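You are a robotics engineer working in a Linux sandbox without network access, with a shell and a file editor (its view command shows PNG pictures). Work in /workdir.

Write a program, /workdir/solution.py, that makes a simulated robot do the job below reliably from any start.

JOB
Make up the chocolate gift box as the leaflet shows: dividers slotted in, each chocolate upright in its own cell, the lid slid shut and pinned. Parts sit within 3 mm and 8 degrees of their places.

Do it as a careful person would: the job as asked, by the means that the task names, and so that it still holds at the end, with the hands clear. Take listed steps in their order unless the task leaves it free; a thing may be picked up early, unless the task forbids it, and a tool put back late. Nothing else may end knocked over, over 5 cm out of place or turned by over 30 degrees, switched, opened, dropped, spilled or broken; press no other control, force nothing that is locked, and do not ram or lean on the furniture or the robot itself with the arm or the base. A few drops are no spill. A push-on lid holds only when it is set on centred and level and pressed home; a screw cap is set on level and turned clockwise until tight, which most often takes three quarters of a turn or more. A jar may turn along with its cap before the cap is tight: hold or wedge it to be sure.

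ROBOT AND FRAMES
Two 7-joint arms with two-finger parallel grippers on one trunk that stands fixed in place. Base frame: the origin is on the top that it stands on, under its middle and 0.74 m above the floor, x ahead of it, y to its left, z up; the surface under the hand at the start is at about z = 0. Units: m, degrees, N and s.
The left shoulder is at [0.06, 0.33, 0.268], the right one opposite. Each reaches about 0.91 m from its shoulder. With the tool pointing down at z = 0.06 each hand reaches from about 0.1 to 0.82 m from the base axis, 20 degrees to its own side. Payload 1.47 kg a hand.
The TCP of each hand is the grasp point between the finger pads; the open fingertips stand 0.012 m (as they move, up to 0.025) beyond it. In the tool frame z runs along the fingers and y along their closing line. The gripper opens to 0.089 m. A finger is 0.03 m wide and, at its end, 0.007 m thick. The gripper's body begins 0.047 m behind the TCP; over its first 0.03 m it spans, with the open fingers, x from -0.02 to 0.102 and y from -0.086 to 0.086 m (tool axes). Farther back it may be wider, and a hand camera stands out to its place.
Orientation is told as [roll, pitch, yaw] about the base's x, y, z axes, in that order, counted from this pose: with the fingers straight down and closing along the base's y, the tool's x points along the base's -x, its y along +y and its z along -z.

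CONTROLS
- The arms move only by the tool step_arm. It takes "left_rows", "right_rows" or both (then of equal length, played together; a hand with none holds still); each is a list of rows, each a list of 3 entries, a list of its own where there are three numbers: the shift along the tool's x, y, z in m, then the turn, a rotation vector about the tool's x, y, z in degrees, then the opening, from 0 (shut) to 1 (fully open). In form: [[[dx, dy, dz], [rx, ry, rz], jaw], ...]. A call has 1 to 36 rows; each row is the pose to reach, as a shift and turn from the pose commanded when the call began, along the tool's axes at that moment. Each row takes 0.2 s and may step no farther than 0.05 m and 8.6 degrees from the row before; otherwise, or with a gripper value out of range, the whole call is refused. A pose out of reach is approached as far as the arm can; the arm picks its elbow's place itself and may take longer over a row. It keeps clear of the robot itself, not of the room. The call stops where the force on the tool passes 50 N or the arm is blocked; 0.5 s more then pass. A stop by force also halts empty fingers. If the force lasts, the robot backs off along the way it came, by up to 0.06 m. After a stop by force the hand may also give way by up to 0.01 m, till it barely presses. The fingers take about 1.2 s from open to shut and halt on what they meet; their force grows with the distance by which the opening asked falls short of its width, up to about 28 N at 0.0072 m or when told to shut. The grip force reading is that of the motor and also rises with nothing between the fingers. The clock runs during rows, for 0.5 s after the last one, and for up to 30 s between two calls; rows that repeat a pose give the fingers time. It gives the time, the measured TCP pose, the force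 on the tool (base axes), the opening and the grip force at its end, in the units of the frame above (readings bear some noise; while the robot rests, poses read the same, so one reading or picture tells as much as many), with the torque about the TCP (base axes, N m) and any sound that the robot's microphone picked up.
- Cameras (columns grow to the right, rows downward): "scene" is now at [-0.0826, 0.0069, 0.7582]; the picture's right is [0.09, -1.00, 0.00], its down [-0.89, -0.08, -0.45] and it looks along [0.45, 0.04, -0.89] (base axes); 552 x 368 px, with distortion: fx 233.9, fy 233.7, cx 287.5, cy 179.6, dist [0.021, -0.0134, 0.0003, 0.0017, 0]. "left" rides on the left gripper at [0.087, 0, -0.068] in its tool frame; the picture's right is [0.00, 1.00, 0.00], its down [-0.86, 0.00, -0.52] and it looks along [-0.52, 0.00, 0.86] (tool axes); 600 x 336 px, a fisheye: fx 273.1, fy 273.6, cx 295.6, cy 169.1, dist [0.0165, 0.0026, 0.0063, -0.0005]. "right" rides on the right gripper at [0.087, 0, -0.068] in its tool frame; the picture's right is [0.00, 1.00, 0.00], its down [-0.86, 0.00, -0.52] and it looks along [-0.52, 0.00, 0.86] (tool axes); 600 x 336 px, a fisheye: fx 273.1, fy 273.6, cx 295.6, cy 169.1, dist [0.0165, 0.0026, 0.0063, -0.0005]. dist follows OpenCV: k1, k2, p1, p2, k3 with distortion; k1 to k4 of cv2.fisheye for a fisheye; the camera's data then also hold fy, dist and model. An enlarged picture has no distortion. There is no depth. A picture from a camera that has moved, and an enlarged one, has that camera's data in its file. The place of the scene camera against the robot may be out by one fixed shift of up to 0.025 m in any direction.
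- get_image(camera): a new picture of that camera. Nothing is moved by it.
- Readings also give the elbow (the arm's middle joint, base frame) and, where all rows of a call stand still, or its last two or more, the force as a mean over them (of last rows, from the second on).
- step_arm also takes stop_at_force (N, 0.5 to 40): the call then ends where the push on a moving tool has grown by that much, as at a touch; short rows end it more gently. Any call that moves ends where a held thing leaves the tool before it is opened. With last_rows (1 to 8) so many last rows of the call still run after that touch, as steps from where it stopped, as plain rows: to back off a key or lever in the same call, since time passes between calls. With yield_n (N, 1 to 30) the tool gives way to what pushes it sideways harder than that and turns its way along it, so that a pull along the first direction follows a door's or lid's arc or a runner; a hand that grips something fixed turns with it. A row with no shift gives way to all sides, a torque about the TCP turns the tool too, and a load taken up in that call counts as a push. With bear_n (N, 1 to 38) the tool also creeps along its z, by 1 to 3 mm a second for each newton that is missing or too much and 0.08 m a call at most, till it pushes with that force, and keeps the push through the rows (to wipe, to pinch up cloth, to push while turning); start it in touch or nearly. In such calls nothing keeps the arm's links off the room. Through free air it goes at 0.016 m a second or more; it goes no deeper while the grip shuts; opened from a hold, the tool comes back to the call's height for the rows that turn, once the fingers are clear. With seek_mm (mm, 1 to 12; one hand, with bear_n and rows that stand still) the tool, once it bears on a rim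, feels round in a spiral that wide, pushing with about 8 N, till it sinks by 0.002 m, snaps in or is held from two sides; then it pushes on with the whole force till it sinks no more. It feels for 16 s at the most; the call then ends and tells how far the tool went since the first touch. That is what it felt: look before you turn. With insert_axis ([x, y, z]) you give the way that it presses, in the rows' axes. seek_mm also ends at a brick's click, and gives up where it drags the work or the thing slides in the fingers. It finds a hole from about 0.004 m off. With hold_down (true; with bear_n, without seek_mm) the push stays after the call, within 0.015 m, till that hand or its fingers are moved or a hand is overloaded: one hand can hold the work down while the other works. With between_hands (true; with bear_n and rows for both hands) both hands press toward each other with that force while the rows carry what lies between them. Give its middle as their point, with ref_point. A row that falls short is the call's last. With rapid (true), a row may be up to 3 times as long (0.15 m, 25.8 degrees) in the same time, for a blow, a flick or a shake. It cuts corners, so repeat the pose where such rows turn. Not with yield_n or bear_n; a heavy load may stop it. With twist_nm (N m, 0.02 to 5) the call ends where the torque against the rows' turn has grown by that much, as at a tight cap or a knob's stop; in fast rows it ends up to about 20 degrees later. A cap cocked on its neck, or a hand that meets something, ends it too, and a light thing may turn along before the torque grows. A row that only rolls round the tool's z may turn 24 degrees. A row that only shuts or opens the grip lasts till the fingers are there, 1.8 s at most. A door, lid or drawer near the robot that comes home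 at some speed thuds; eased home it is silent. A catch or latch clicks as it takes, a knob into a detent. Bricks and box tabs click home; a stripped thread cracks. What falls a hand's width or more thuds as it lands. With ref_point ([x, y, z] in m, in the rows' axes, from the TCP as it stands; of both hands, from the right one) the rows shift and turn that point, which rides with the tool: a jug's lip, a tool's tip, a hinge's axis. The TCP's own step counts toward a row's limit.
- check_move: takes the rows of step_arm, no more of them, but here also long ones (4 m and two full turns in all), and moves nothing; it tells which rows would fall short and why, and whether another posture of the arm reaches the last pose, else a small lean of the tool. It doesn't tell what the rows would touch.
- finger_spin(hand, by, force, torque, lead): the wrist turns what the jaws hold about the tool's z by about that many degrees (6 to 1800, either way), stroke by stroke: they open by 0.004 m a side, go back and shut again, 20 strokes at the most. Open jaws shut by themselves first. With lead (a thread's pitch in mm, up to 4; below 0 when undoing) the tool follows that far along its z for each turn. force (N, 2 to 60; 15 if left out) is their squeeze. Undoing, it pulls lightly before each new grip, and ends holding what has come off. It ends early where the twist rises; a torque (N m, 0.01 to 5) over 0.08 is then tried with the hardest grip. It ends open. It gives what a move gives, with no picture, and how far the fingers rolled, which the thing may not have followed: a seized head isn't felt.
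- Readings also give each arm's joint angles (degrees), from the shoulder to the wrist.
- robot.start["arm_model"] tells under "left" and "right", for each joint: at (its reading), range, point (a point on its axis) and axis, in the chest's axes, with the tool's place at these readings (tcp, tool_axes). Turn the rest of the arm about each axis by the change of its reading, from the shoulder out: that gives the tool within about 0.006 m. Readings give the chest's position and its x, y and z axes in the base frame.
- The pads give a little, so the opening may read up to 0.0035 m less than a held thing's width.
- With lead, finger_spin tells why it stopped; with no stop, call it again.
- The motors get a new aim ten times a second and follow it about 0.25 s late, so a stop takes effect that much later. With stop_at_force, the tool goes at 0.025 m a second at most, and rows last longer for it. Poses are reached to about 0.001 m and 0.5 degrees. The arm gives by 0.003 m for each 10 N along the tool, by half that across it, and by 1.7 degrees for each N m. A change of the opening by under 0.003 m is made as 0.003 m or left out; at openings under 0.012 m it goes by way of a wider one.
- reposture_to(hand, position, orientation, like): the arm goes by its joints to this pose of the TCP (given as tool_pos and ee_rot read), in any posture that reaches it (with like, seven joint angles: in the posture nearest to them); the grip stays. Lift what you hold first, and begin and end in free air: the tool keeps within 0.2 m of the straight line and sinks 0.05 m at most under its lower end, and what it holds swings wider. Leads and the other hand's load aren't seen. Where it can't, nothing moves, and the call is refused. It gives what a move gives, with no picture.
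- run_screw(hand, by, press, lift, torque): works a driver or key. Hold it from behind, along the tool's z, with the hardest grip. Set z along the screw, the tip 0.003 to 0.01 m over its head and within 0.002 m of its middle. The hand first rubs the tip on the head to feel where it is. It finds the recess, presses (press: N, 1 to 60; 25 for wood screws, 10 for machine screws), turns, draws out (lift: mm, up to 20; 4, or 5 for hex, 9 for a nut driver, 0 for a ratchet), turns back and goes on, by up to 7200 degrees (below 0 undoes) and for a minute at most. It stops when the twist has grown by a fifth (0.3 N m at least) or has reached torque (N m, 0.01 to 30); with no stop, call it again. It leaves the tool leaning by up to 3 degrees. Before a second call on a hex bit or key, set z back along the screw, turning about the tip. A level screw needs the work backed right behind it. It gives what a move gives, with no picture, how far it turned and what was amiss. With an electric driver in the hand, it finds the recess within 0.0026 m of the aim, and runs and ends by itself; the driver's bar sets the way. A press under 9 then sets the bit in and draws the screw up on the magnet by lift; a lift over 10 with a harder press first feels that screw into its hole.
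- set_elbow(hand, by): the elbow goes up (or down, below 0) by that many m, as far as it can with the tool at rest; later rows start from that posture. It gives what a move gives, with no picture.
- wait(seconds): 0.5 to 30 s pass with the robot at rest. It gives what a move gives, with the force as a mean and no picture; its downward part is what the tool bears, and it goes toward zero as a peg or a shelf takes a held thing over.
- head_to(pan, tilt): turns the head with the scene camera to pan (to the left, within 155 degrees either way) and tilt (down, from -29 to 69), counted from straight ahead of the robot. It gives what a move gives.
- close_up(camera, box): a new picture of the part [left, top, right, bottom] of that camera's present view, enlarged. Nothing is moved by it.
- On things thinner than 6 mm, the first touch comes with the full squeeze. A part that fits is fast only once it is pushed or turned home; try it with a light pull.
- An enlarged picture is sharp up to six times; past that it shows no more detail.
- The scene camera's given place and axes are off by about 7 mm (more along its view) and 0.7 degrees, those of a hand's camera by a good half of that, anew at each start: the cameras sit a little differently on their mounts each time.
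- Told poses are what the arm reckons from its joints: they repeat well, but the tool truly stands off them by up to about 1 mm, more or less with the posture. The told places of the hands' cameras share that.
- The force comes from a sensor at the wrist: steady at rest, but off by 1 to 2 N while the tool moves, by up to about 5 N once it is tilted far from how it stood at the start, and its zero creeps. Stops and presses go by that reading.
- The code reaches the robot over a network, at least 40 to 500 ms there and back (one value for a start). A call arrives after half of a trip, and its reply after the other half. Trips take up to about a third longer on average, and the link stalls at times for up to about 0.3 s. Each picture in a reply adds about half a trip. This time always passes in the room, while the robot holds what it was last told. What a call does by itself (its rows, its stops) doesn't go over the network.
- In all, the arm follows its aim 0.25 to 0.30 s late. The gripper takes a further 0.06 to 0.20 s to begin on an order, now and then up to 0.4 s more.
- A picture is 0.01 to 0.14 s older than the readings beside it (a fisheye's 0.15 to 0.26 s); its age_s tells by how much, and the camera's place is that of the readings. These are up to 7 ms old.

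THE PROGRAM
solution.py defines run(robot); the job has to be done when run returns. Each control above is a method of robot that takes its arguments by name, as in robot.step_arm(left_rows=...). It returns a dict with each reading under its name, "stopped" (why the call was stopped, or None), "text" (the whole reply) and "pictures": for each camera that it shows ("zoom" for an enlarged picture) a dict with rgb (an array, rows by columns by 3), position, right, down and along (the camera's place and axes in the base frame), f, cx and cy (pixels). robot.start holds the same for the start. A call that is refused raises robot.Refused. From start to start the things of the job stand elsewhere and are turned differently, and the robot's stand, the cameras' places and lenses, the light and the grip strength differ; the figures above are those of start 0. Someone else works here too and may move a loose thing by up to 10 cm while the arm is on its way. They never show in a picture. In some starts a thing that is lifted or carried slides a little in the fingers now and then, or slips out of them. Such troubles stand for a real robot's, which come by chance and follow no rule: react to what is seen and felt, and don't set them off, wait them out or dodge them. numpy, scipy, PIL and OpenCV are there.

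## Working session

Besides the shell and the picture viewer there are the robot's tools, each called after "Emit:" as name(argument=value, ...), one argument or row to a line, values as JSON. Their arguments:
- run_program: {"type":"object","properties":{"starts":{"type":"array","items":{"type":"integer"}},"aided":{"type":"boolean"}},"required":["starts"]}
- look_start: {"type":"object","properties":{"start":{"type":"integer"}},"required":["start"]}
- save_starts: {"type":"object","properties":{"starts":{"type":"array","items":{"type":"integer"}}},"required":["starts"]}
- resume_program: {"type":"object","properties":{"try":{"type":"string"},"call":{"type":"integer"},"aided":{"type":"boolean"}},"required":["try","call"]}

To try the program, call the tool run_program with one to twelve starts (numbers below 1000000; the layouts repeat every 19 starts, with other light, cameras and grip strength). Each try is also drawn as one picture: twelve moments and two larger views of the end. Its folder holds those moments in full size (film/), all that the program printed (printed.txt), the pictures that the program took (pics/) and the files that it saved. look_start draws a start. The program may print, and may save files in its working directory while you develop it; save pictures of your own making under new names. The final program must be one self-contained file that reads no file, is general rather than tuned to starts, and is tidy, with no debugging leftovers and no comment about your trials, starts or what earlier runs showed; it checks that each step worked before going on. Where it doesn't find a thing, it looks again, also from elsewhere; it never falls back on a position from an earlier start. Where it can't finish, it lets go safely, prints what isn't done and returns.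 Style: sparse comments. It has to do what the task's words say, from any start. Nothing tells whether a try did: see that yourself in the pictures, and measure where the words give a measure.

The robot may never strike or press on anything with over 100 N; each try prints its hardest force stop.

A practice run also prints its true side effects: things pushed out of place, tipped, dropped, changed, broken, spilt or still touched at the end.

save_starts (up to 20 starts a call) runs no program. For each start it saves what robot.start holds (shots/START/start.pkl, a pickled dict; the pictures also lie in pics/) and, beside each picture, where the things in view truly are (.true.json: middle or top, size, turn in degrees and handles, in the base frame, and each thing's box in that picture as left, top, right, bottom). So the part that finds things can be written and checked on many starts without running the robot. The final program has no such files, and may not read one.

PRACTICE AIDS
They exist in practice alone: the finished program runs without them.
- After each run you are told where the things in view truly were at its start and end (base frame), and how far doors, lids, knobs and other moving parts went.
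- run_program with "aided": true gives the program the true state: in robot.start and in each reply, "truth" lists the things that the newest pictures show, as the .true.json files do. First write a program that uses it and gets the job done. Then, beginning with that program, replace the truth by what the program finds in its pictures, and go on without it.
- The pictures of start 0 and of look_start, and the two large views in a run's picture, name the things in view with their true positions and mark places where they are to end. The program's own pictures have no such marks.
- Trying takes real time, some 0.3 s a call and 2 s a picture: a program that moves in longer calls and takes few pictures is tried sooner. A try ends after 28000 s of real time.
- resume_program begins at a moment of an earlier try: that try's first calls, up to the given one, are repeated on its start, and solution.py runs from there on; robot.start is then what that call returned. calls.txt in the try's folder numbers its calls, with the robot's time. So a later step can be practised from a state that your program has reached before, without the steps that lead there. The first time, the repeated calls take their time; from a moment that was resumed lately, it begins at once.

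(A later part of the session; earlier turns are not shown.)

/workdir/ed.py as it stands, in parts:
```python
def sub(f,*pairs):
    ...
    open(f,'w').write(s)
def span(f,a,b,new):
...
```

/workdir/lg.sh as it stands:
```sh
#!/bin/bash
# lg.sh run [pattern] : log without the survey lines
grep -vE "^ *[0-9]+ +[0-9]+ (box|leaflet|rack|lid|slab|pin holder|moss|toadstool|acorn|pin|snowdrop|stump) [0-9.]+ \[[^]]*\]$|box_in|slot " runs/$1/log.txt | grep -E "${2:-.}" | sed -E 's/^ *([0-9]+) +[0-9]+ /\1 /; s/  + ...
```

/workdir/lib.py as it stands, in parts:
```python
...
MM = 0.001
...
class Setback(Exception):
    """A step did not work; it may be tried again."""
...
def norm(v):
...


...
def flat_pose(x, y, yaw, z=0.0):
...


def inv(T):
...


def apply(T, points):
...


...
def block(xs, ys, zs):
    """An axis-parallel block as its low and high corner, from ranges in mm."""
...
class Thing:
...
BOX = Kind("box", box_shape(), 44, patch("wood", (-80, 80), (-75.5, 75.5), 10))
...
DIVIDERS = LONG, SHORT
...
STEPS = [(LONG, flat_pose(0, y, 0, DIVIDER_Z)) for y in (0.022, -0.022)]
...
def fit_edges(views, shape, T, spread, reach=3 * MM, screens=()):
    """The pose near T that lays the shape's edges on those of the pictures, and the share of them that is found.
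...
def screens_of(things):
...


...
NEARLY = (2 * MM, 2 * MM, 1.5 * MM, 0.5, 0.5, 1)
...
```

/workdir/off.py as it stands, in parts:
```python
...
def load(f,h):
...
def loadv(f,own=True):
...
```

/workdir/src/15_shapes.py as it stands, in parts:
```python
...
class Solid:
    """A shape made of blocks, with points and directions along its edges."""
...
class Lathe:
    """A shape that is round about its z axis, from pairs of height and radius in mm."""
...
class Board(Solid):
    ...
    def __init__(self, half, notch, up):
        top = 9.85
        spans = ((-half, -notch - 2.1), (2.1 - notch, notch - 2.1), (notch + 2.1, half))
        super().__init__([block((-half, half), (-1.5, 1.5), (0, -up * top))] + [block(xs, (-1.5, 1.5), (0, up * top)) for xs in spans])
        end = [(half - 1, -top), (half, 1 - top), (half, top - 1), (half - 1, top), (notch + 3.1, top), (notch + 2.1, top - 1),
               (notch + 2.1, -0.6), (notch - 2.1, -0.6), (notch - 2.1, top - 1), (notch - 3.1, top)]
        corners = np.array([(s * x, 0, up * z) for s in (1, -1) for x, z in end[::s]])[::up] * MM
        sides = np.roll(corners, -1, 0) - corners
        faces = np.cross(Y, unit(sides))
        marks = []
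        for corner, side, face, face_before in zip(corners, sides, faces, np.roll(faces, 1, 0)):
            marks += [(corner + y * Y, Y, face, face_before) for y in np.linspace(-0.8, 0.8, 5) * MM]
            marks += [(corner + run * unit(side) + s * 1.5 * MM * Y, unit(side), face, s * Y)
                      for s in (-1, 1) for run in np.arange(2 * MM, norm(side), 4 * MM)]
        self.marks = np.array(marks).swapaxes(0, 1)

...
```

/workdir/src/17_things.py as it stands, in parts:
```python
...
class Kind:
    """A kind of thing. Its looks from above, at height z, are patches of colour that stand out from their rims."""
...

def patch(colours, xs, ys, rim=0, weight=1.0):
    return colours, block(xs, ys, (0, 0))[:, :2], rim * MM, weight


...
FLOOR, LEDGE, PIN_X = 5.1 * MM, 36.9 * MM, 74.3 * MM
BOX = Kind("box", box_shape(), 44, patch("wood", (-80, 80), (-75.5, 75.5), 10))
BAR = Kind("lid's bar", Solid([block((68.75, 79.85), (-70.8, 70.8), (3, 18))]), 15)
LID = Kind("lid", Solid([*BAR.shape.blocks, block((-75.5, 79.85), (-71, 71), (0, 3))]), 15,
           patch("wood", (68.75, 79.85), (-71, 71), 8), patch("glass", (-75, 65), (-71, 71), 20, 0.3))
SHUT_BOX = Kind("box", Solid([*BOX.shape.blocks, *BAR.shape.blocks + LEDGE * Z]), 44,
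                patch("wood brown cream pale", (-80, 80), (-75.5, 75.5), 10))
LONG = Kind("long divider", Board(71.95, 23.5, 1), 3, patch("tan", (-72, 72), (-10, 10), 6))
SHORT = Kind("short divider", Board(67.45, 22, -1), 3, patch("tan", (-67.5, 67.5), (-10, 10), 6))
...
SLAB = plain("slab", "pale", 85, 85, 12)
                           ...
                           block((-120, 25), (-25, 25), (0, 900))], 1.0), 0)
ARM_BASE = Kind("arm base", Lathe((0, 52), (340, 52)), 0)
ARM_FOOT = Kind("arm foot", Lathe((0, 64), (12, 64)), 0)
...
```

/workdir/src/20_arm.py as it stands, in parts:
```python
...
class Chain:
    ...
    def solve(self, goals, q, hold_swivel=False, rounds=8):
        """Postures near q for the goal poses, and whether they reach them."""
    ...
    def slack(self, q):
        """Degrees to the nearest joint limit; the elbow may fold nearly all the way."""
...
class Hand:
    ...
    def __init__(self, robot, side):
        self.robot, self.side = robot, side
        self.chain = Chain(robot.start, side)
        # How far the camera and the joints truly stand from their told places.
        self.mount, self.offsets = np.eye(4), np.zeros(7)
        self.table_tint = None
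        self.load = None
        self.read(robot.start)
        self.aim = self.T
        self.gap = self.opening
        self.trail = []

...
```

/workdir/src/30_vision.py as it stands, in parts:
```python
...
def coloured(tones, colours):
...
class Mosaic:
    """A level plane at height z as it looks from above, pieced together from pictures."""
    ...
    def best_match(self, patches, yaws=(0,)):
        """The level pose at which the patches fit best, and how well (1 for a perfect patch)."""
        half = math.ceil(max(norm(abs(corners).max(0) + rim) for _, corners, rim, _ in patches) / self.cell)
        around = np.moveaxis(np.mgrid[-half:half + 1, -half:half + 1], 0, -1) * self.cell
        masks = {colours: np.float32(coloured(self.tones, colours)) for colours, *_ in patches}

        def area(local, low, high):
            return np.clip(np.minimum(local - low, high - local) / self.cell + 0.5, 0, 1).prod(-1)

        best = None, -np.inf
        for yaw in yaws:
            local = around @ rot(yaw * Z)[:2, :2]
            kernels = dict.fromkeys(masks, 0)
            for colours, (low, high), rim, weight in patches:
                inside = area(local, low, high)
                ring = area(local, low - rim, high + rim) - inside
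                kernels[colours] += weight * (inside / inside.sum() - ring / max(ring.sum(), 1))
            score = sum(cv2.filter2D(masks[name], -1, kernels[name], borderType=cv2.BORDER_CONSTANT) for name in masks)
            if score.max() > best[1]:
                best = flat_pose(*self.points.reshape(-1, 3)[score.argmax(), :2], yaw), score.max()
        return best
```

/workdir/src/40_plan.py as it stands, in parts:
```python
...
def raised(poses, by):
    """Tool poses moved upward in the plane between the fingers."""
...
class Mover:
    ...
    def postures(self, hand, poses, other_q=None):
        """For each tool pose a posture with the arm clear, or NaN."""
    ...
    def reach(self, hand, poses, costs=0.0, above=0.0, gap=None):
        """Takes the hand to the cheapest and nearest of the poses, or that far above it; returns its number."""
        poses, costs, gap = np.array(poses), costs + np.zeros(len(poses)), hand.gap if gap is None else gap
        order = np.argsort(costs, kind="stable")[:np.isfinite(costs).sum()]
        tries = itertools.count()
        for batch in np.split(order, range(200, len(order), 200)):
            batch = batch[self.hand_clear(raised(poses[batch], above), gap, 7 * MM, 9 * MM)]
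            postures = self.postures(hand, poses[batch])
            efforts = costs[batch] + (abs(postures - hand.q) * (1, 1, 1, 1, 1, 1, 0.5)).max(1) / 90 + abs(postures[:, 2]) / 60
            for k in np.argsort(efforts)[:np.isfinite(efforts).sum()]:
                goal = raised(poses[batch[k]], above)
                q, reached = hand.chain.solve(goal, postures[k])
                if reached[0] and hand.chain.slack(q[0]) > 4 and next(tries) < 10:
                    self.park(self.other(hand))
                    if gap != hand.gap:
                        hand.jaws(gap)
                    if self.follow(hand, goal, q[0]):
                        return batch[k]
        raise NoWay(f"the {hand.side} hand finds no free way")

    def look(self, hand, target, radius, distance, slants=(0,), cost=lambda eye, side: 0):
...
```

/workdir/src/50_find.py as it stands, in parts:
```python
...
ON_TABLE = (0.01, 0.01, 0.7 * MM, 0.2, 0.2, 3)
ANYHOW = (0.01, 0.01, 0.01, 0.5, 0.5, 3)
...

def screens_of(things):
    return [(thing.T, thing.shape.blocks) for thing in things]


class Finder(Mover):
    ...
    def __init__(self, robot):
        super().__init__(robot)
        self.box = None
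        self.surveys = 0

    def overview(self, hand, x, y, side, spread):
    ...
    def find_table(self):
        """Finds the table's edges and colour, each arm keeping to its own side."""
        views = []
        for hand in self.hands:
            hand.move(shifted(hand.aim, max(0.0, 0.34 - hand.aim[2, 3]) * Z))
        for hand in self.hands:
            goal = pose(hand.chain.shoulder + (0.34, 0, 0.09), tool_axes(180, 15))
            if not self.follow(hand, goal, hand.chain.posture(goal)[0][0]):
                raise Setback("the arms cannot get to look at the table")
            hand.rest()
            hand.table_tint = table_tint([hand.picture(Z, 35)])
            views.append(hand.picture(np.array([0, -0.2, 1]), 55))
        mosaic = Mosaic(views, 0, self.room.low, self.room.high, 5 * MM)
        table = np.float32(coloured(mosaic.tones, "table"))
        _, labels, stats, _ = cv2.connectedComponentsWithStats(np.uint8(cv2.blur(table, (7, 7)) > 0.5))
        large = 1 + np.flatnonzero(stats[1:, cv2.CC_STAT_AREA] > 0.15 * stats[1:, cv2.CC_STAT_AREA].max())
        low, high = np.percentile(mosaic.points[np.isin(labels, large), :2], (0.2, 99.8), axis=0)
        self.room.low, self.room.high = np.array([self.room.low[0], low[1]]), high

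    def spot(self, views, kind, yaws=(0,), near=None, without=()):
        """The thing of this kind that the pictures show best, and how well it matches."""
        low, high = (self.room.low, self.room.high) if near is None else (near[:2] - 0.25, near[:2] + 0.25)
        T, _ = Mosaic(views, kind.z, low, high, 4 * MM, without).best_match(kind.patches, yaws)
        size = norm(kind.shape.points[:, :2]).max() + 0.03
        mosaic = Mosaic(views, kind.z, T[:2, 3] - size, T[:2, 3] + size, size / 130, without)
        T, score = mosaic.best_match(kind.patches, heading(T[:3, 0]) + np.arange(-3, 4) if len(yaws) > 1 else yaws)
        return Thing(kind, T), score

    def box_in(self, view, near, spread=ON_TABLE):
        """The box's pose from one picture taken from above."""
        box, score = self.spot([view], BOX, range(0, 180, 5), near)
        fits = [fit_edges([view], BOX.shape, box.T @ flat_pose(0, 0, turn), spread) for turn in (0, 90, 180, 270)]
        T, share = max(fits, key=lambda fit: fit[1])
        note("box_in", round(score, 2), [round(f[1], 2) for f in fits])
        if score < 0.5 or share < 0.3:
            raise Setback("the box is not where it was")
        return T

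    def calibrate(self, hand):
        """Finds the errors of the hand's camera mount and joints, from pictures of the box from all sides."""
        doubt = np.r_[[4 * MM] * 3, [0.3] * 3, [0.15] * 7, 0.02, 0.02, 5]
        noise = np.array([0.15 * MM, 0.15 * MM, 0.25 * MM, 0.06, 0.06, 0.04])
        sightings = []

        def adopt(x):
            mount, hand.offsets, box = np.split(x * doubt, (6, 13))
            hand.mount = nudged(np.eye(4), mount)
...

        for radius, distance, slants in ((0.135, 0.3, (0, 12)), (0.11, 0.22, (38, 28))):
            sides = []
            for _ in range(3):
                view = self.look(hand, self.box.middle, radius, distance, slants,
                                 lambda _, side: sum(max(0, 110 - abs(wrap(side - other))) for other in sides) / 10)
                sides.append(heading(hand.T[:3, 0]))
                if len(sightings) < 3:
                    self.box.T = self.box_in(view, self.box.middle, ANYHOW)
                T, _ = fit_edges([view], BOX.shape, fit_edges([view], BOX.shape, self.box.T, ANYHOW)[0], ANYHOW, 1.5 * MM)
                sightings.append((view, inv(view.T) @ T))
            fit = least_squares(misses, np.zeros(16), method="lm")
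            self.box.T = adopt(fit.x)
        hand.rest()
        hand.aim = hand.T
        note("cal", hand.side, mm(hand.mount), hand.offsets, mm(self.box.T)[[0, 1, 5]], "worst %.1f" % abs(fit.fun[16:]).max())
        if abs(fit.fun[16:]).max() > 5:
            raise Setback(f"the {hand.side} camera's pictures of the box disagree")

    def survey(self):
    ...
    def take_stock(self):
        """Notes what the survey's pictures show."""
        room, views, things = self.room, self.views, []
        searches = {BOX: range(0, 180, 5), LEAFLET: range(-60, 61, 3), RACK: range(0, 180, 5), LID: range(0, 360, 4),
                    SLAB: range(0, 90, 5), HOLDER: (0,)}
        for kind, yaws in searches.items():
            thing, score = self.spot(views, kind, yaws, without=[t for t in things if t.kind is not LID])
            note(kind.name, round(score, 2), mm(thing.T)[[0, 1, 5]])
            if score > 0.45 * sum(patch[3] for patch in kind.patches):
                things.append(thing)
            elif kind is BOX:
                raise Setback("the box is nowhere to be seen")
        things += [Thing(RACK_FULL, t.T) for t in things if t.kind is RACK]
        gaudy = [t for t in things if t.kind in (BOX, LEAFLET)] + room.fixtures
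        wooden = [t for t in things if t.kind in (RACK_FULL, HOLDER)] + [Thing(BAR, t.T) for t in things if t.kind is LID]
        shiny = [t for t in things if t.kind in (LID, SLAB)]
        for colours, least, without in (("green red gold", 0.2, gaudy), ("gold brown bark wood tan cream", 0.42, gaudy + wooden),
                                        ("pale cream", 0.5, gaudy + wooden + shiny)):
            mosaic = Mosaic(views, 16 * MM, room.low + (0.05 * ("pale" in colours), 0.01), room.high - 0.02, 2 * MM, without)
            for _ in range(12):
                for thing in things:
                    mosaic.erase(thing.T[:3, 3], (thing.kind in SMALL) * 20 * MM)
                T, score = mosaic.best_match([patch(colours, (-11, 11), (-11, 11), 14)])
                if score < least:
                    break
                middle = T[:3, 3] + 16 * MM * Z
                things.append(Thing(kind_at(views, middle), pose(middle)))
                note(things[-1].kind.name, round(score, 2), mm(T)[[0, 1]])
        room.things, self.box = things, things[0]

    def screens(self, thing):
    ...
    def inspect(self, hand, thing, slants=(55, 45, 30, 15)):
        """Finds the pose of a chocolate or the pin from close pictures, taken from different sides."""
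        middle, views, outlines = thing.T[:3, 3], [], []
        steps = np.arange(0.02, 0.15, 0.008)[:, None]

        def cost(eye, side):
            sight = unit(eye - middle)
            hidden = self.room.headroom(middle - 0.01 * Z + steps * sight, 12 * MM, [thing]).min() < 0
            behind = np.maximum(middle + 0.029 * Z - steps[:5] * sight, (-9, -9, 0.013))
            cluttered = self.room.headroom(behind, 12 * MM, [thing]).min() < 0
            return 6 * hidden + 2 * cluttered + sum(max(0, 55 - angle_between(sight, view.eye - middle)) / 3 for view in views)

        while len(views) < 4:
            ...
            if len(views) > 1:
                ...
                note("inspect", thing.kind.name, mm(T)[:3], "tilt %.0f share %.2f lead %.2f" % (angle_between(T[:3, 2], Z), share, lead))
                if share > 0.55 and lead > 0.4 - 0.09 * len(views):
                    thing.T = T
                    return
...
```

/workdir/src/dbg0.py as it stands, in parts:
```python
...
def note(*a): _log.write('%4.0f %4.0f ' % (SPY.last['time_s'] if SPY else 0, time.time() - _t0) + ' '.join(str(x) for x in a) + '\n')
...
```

```bash
cd /workdir && cat > tmp/c5.py <<'EOF'
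import sys; sys.path.insert(0,'/workdir')
from off import *
import os
lib.note=lambda *a:None
if not os.path.exists('tmp/checks.pkl'):
    out=[]
    for r in sorted(glob.glob('runs/017_*')):
        prev=None
        for f in sorted(glob.glob(r+'/v*.pkl'))[20:]:
            d=pickle.load(open(f,'rb'))
            b=[t for t in d['truth'] if 'box' in t['name']]
            ok=False
            if b and d['opening']>.08:
                c=apply(inv(d['T']),b[0]['centre'])
                ok=norm(c[:2])<0.012 and .2<c[2]<.28
            if ok and prev: out.append((prev,f)); prev=None
            else: prev=f if ok else None
    pickle.dump(out,open('tmp/checks.pkl','wb'))
L=pickle.load(open('tmp/checks.pkl','rb'))
def boxof(vs):
    b=[t for t in vs[0].truth if 'box' in t['name']][0]
    T=flat_pose(*b['centre'][:2],b['yaw'])
    there=[any(k.name in t['name'] and norm(np.array(t['centre'])-Thing(k,T@p).middle)<.008 for t in vs[0].truth+vs[1].truth) for k,p in STEPS]
    return T,there
if __name__=='__main__':
  R={}
  for fs in L:
    vs=[loadv(f) for f in fs]; T,there=boxof(vs)
    if there[13]: continue
    things=[Thing(k,T@p) for k,p in STEPS[:13]]
    T,sh=fit_edges(vs,BOX.shape,T,NEARLY,3*MM,screens_of([t for t,a in zip(things,there) if a]))
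    things=[Thing(k,T@p) for k,p in STEPS[:13]]; box=Thing(BOX,T)
    last=max([i for i in range(13) if there[i]],default=-1)
    for i in (last,last+1):
        if not 0<=i<13: continue
        th=things[i]
        spread = (0.5 * MM, 0.5 * MM, 2 * MM, 2, 1, 0.3) if th.kind in DIVIDERS else (3 * MM, 3 * MM, 0.3 * MM, 1, 1, 0.01)
        F,s=fit_edges(vs,th.shape,th.T,spread,2.5*MM,screens_of([box]+[t for t,a in zip(things,there) if a and t is not th]))
        R.setdefault((th.kind.name,there[i]),[]).append((round(s,2),fs[0][9:-4]))
  for k in sorted(R): print(k,[a for a,b in sorted(R[k])],min(R[k]) if k[1] else max(R[k]))
EOF
python3 tmp/c5.py
```

```text
('acorn', False) [0.11, 0.12, 0.13, 0.13, 0.19, 0.25] (0.25, 'start1/v091')
('acorn', True) [0.76, 0.82, 0.82, 0.86] (0.76, 'start7/v093')
('long divider', False) [0.06, 0.06, 0.07, 0.09, 0.1, 0.1, 0.13, 0.6] (0.6, 'start10/v027')
('long divider', True) [0.83, 0.83, 0.84, 0.85, 0.87, 0.87, 0.88, 0.88, 0.88, 0.89, 0.9, 0.9, 0.92, 0.96] (0.83, 'start28/v026')
('moss', False) [0.12, 0.12, 0.15, 0.16, 0.17, 0.17, 0.24, 0.24, 0.25, 0.31] (0.31, 'start9/v074')
('moss', True) [0.86, 0.87, 0.92, 0.94, 0.95, 0.96, 0.96, 0.97, 0.97, 0.97, 0.99, 0.99] (0.86, 'start28/v121')
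('short divider', False) [0.14, 0.14, 0.14, 0.14, 0.15, 0.16, 0.17, 0.18, 0.19, 0.2, 0.21, 0.25, 0.27] (0.27, 'start9/v042')
('short divider', True) [0.85, 0.88, 0.9, 0.92, 0.92, 0.93, 0.93, 0.94, 0.95, 0.96, 0.97, 0.99] (0.85, 'start1/v047')
('snowdrop', False) [0.06, 0.07, 0.1, 0.16, 0.17, 0.19, 0.19, 0.2, 0.21, 0.21, 0.23, 0.27] (0.27, 'start1/v053')
('snowdrop', True) [0.31, 0.53, 0.55, 0.58, 0.6, 0.62, 0.63, 0.64, 0.65, 0.67, 0.7, 0.7] (0.31, 'start2/v064')
('stump', False) [0.07, 0.08, 0.13, 0.13, 0.15, 0.15, 0.16, 0.18, 0.2, 0.2, 0.24, 0.32] (0.32, 'start1/v073')
('stump', True) [0.51, 0.52, 0.53, 0.53, 0.59, 0.6, 0.61, 0.61, 0.69, 0.71, 0.71, 0.74] (0.51, 'start2/v070')
('toadstool', False) [0.07, 0.13, 0.13, 0.14, 0.14, 0.14, 0.16, 0.18, 0.2, 0.22, 0.24, 0.29] (0.29, 'start9/v049')
('toadstool', True) [0.75, 0.81, 0.81, 0.83, 0.84, 0.84, 0.85, 0.86, 0.87, 0.88, 0.92, 0.93] (0.75, 'start7/v114')
```

```bash
cd /workdir && python3 vw.py tmp/m.png 3 500 017_start2 63 64 65; grep -A8 "CHECK snowdrop" runs/017_start2/log.txt | grep snowdrop | cut -c1-120
```

```text
 474  422 CHECK snowdrop [-1.94  0.8  -0.02  0.08  0.06 -0.  ] 0.3
 474  422    true-est snowdrop [ 4.67  3.1  -0.04] tilt 0 0 
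 568  500 CHECK snowdrop [-0.09  0.47 -0.04  0.26  0.    0.  ] 0.64
 568  500    true-est snowdrop [-0.55 -0.57  0.11] tilt 0 0 
```

View /workdir/tmp/m.png

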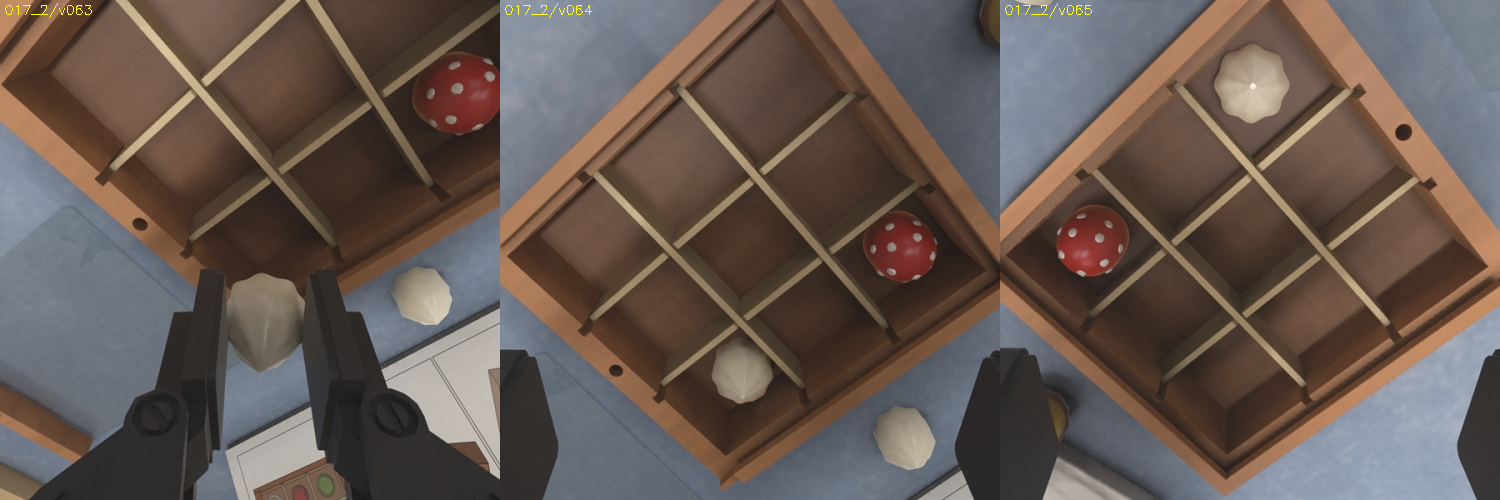

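```bash
cd /workdir && python3 vw.py tmp/m.png 4 400 017_start7 -3 -1 017_start9 -3 -1 017_start1 -4 -3 -2 -1; ./lg.sh 017_start1 . 130 | tail -52 | grep -v -E "CHECK|true-est (long|short|moss|toad|snow|stump|acorn)"
```

```text
932 STEP pin [74.3 0. ]
945 inspect pin [443.33 197.71 9.9 ] tilt 78 share 0.96 lead 0.88
953 approach pin left 0.0 -20.0 -10.0 5.0 cost 1.0
953 refit pin [ 0.6 -0.17 0.03 -0.34 0.1 0. ] 0.94
953 true-est pin [ 0.21 0.45 -0.29] tilt 78 78 
959 grasp pin 0.0179 0.0177 15.5 [ 0.6 0. -1.1]
966 refit pin [ 1.7 -0.04 -0.17 0.38 1.6 -0. ] 0.94
966 refit box [ 0.34 -0.52 -0.1 0.02 0.05 -0.2 ] 0.76
966 true-est pin [ 1.73 -0.42 1.21] tilt 0 2 
970 pin left 0.0 [ 0.3 0.5 -1.2]
978 true-est pin [ 1.8 -0.72 0.34] tilt 1 0 
982 stop step_arm 590 stopped in row 13 (left hand): touch
982 press 3 0.2 [0.3 0.4 0.2]
983 stop step_arm 591 stopped in row 4 (left hand): touch
983 press 10 0.2 [0.2 0.7 0.1]
985 press 20 -10.0 [-1.3 3.7 15. ]
986 true-est pin [0.8 0.28 0.34] tilt 0 0 
998 refit box [ 0.05 0.26 0.04 -0.06 -0.04 0.07] 0.71
998 end
```

View /workdir/tmp/m.png

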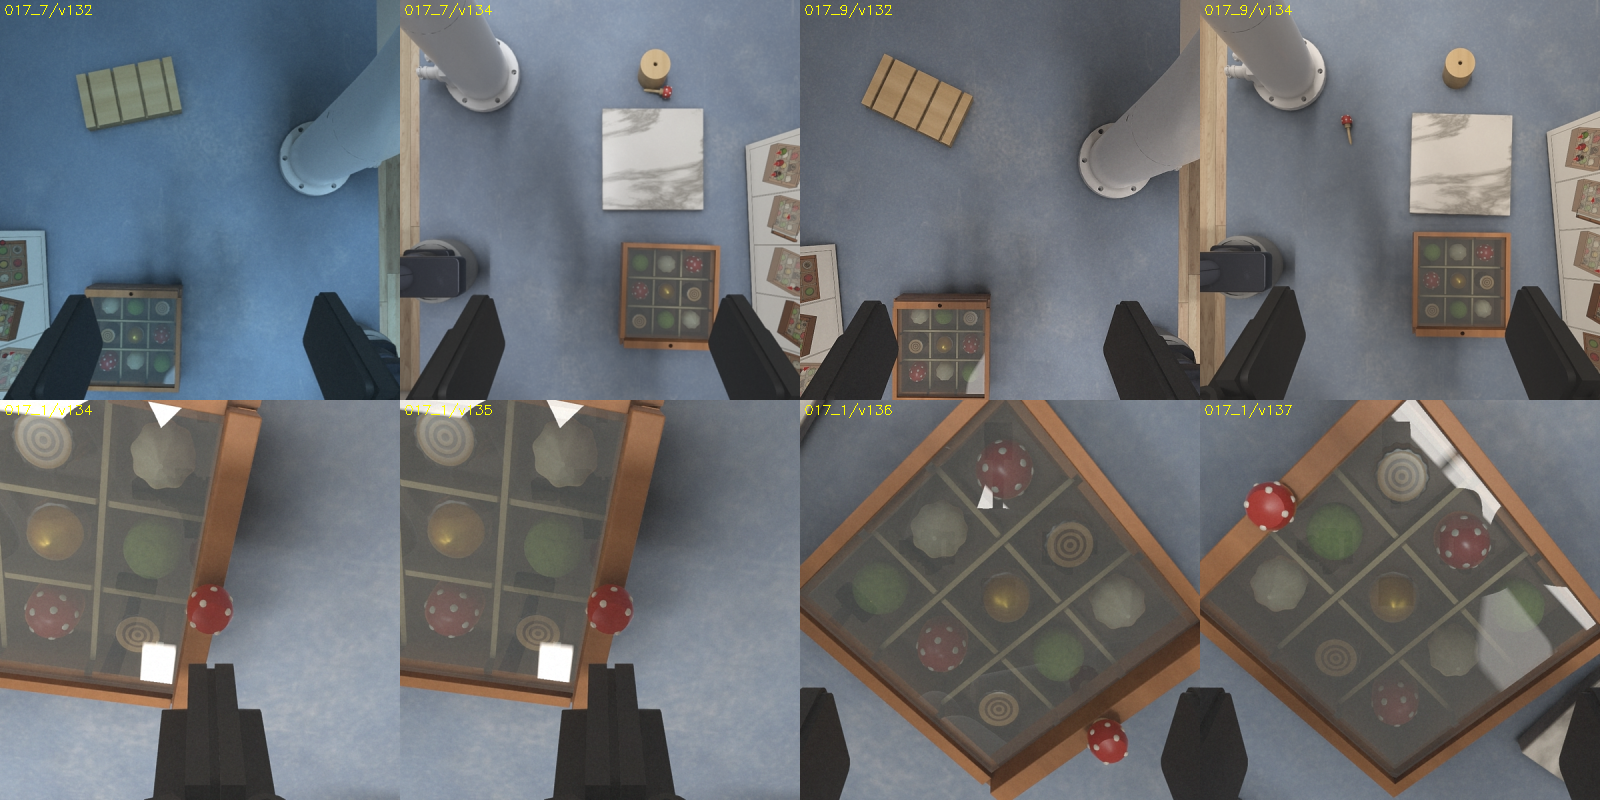

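```bash
cd /workdir && grep -n -B4 -A32 "neither hand can get at the moss" runs/017_start3/log.txt | cut -c1-120 | grep -v -E "box_in"; grep -B3 -A22 "no acorn is to be seen" runs/017_start3/log.txt | cut -c1-100
```

```text
217- 584  505 REFUSED reposture_to it found no way there; nothing moved left [0.15 0.26 0.08] [  13.62  -38.34   -0.11  
218- 584  505 REFUSED reposture_to it found no way there; nothing moved left [0.15 0.26 0.08] [ 13.62 -38.35  -0.11 175.
219- 584  506 REFUSED reposture_to it found no way there; nothing moved left [0.15 0.26 0.08] [ 24.04 -33.99  -0.12 172.
220- 584  506 REFUSED reposture_to it found no way there; nothing moved left [0.15 0.26 0.08] [  46.34  -37.13  -26.89  
221: 588  508 SETBACK neither hand can get at the moss
222- 613  525 box 0.7 [349.85  55.92  87.  ]
223- 613  526 leaflet 2.5 [520.   175.45   5.  ]
224- 613  527 rack 0.97 [ 396.   -322.06   96.  ]
225- 613  528 lid 1.18 [ 293.05 -129.95  -85.  ]
226- 613  528 slab 0.84 [249.16 258.16   1.  ]
227- 613  528 pin holder 0.86 [348.   429.42   0.  ]
228- 613  528 toadstool 0.91 [326. 335.]
229- 613  528 moss 0.91 [458. 245.]
230- 613  529 moss 0.88 [146. 263.]
231- 613  529 pin 0.46 [454. 289.]
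232- 613  529 stump 0.81 [230. 387.]
234- 623  537 STEP moss [47.  0.]
235- 634  546 inspect moss [144.29 262.27  12.54] tilt 1 share 0.99 lead 0.40
236- 638  548 REFUSED reposture_to it found no way there; nothing moved left [0.15 0.26 0.08] [ 19.08 -36.6   -0.12 174.
237- 638  548 REFUSED reposture_to it found no way there; nothing moved left [0.15 0.26 0.08] [ 17.74 -28.27  -0.33 170.
238- 638  549 REFUSED reposture_to it found no way there; nothing moved left [0.15 0.26 0.08] [  40.36  -39.8   -26.56  
239- 638  549 REFUSED reposture_to it found no way there; nothing moved left [0.15 0.26 0.08] [  41.48  -31.36  -27.96  
240- 638  549 REFUSED reposture_to it found no way there; nothing moved left [0.15 0.26 0.08] [ 18.86 -35.05  -0.13 174.
241- 638  549 REFUSED reposture_to it found no way there; nothing moved left [0.15 0.26 0.08] [ 26.75 -34.01  -0.1  172.
242- 638  550 REFUSED reposture_to it found no way there; nothing moved left [0.15 0.26 0.08] [ 17.57 -26.87  -0.35 170.
243- 638  550 REFUSED reposture_to it found no way there; nothing moved left [0.15 0.26 0.08] [  9.4  -31.92  -0.4  173.
244- 638  550 REFUSED reposture_to it found no way there; nothing moved left [0.15 0.26 0.08] [  63.35  -31.81  -53.53  
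245- 638  550 REFUSED reposture_to it found no way there; nothing moved left [0.15 0.26 0.08] [  40.42  -38.21  -26.72  
246- 649  556 REFUSED reposture_to it found no way there; nothing moved left [0.15 0.26 0.08] [ 18.84 -35.93  -0.13 173.
247- 649  556 REFUSED reposture_to it found no way there; nothing moved left [0.15 0.26 0.08] [  40.42  -39.14  -26.63  
248- 649  557 REFUSED reposture_to it found no way there; nothing moved left [0.15 0.26 0.08] [  13.58  -38.43   -0.11  
249- 649  557 REFUSED reposture_to it found no way there; nothing moved left [0.15 0.26 0.08] [ 13.59 -38.45  -0.11 175.
250- 649  557 REFUSED reposture_to it found no way there; nothing moved left [0.15 0.26 0.08] [ 24.03 -34.07  -0.11 172.
251- 649  557 REFUSED reposture_to it found no way there; nothing moved left [0.15 0.26 0.08] [  46.31  -37.22  -26.89  
252- 656  560 approach moss left 160.0 -30.0 5.0 5.0 cost 6.8
253- 656  561 refit moss [-0.01 -0.05  0.21  0.02  0.15 -0.  ] 0.97
 729  618 CHECK moss [-0.26 -0.12 -0.26 -0.28 -0.05  0.  ] 0.97
 729  618    true-est moss [0.76 1.32 0.19] tilt 0 0 
 729  618 STEP acorn [0. 0.]
 729  618 SETBACK no acorn is to be seen
 758  638 box 0.69 [348.    58.08  88.  ]
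 758  639 leaflet 2.77 [520. 173.   5.]
 758  640 rack 0.95 [ 396.   -320.89   95.  ]
 758  641 lid 1.17 [ 294.11 -129.95  -85.  ]
 758  642 slab 0.89 [248. 257.   0.]
 758  642 pin holder 0.85 [347.17 428.17   0.  ]
 758  642 toadstool 0.9 [326. 333.]
 758  642 moss 0.87 [456. 243.]
 758  642 acorn 0.64 [460.  83.]
 758  642 pin 0.57 [454. 289.]
 758  643 stump 0.85 [232. 385.]
 758  643 snowdrop 0.8 [ -52. -249.]
 758  643 stump 0.77 [ -52. -203.]
 758  643 snowdrop 0.77 [-52. -69.]
 758  643 snowdrop 0.77 [-52. 659.]
 758  644 stump 0.77 [ -52. -173.]
 758  644 stump 0.77 [ -52. -143.]
 758  644 snowdrop 0.77 [ -52. -113.]
 758  644 snowdrop 0.77 [-52. 629.]
 758  644 snowdrop 0.77 [-52. 599.]
 758  645 snowdrop 0.77 [-52. 569.]
 758  645 snowdrop 0.77 [-52. 539.]
```

```bash
cd /workdir && cp -r src tmp/src_017 && cat > tmp/e.py <<'EOF'
import sys; sys.path.insert(0,'/workdir')
from ed import *
sub('15_shapes.py','''        top = 9.85
''','''        self.half, self.notches_on_top = half * MM, [notch * MM] * (up > 0)
        top = 9.85
''')
sub('17_things.py','''def patch(colours, xs, ys, rim=0, weight=1.0):
    return colours, block(xs, ys, (0, 0))[:, :2], rim * MM, weight
''','''def patch(colours, xs, ys, rim=0, weight=1.0, band=999):
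    return colours, block(xs, ys, (0, 0))[:, :2], rim * MM, weight, band * MM
''','patch("wood", (-80, 80), (-75.5, 75.5), 10))','patch("wood", (-80, 80), (-75.5, 75.5), 10, band=7))',
'''SHUT_BOX = Kind("box", Solid([*BOX.shape.blocks, *BAR.shape.blocks + LEDGE * Z]), 44,
                patch("wood brown cream pale", (-80, 80), (-75.5, 75.5), 10))
''','','Lathe((0, 52), (340, 52))','Lathe((0, 57), (340, 57))')
sub('30_vision.py','for _, corners, rim, _ in patches','for _, corners, rim, *_ in patches',
'''            for colours, (low, high), rim, weight in patches:
                inside = area(local, low, high)
                ring = area(local, low - rim, high + rim) - inside
''','''            for colours, (low, high), rim, weight, band in patches:
                whole = area(local, low, high)
                inside, ring = whole - area(local, low + band, high - band), area(local, low - rim, high + rim) - whole
''')
sub('20_arm.py','''        self.table_tint = None
        self.load = None
''','''        self.calibrated, self.table_tint = False, None
        # What the hand holds, in the tool's frame, and the tool's pose when it took it.
        self.load, self.taken_at = None, None
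''')
sub('40_plan.py','''        tries = itertools.count()
''','''        failed = []
''','''                goal = raised(poses[batch[k]], above)
                q, reached = hand.chain.solve(goal, postures[k])
                if reached[0] and hand.chain.slack(q[0]) > 4 and next(tries) < 10:
''','''                if len(failed) > 15 or any(abs(postures[k] - other).max() < 12 for other in failed):
                    continue
                goal = raised(poses[batch[k]], above)
                q, reached = hand.chain.solve(goal, postures[k])
                if reached[0] and hand.chain.slack(q[0]) > 4:
''','''                        return batch[k]
''','''                        return batch[k]
                    failed.append(postures[k])
''')
span('50_find.py','        mosaic = Mosaic(views, 0, self.room.low','    def spot','''        (_, self.room.low[1]), self.room.high = table_extent(views, self.room)

''')
sub('50_find.py','''def screens_of''','''def table_extent(views, room):
    mosaic = Mosaic(views, 0, room.low, room.high, 5 * MM)
    table = np.float32(coloured(mosaic.tones, "table"))
    _, labels, stats, _ = cv2.connectedComponentsWithStats(np.uint8(cv2.blur(table, (7, 7)) > 0.5))
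    large = 1 + np.flatnonzero(stats[1:, cv2.CC_STAT_AREA] > 0.15 * stats[1:, cv2.CC_STAT_AREA].max())
    return np.percentile(mosaic.points[np.isin(labels, large), :2], (0.2, 99.8), axis=0)


def screens_of''',
'''        self.box = None
        self.surveys = 0
''','''        self.box, self.views, self.surveys = None, [], 0
''',
'''                    self.box.T = self.box_in(view, self.box.middle, ANYHOW)
''','''                    self.box.T = self.box_in(view, ANYHOW, (0, -0.008, 0.008, -0.016, 0.016))
''',
'''            raise Setback(f"the {hand.side} camera's pictures of the box disagree")
''','''            adopt(np.zeros(16))
            raise Setback(f"the {hand.side} camera's pictures of the box disagree")
        hand.calibrated = True
''',
'''        shiny = [t for t in things if t.kind in (LID, SLAB)]
''','''        shiny = [t for t in things if t.kind in (LID, SLAB)]
        low = np.array([table_extent(views, room)[0, 0], room.low[1]])
''','room.low + (0.05 * ("pale" in colours), 0.01)','low + (0.01 + 0.04 * ("pale" in colours), 0.01)',
'''        room.things, self.box = things, things[0]
''','''        if self.box and self.box.T[:3, 0] @ things[0].T[:3, 0] < 0:
            things[0].T = things[0].T @ flat_pose(0, 0, 180)
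        room.things, self.box = things, things[0]
''')
span('50_find.py','    def box_in','    def calibrate','''    def box_in(self, view, spread=ON_TABLE, heights=(0,)):
        """The box's pose from one picture taken from above."""
        box, score = self.spot([view], BOX, range(0, 180, 5), self.box.middle)
        fits = [fit_edges([view], BOX.shape, box.T @ flat_pose(0, 0, turn, z), spread) for turn in (0, 90, 180, 270) for z in heights]
        T, share = max(fits, key=lambda fit: fit[1] + 0.04 * view.hand.calibrated * fit[0][:3, 0] @ self.box.T[:3, 0])
        note("box_in", round(score, 2), np.reshape([f[1] for f in fits], (4, -1)).max(1))
        if score < 0.4 or share < 0.42:
            raise Setback("the box is not where it was")
        return T

''')
sub('50_find.py','''                if share > 0.55 and lead > 0.4 - 0.09 * len(views):
''','''                if share > 0.55 and lead > 0.12 * (3.9 - len(views)):
''')
EOF
python3 tmp/e.py; grep -n "hand.rest()" -A3 src/50_find.py | sed -n 1,40p
```

```text
52:        hand.rest()
53-
54-    def find_table(self):
55-        """Finds the table's edges and colour, each arm keeping to its own side."""
--
63:            hand.rest()
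64-            hand.table_tint = table_tint([hand.picture(Z, 35)])
65-            views.append(hand.picture(np.array([0, -0.2, 1]), 55))
66-        (_, self.room.low[1]), self.room.high = table_extent(views, self.room)
--
114:        hand.rest()
115-        hand.aim = hand.T
116-        note("cal", hand.side, mm(hand.mount), hand.offsets, mm(self.box.T)[[0, 1, 5]], "worst %.1f" % abs(fit.fun[16:]).max())
117-        if abs(fit.fun[16:]).max() > 5:
```

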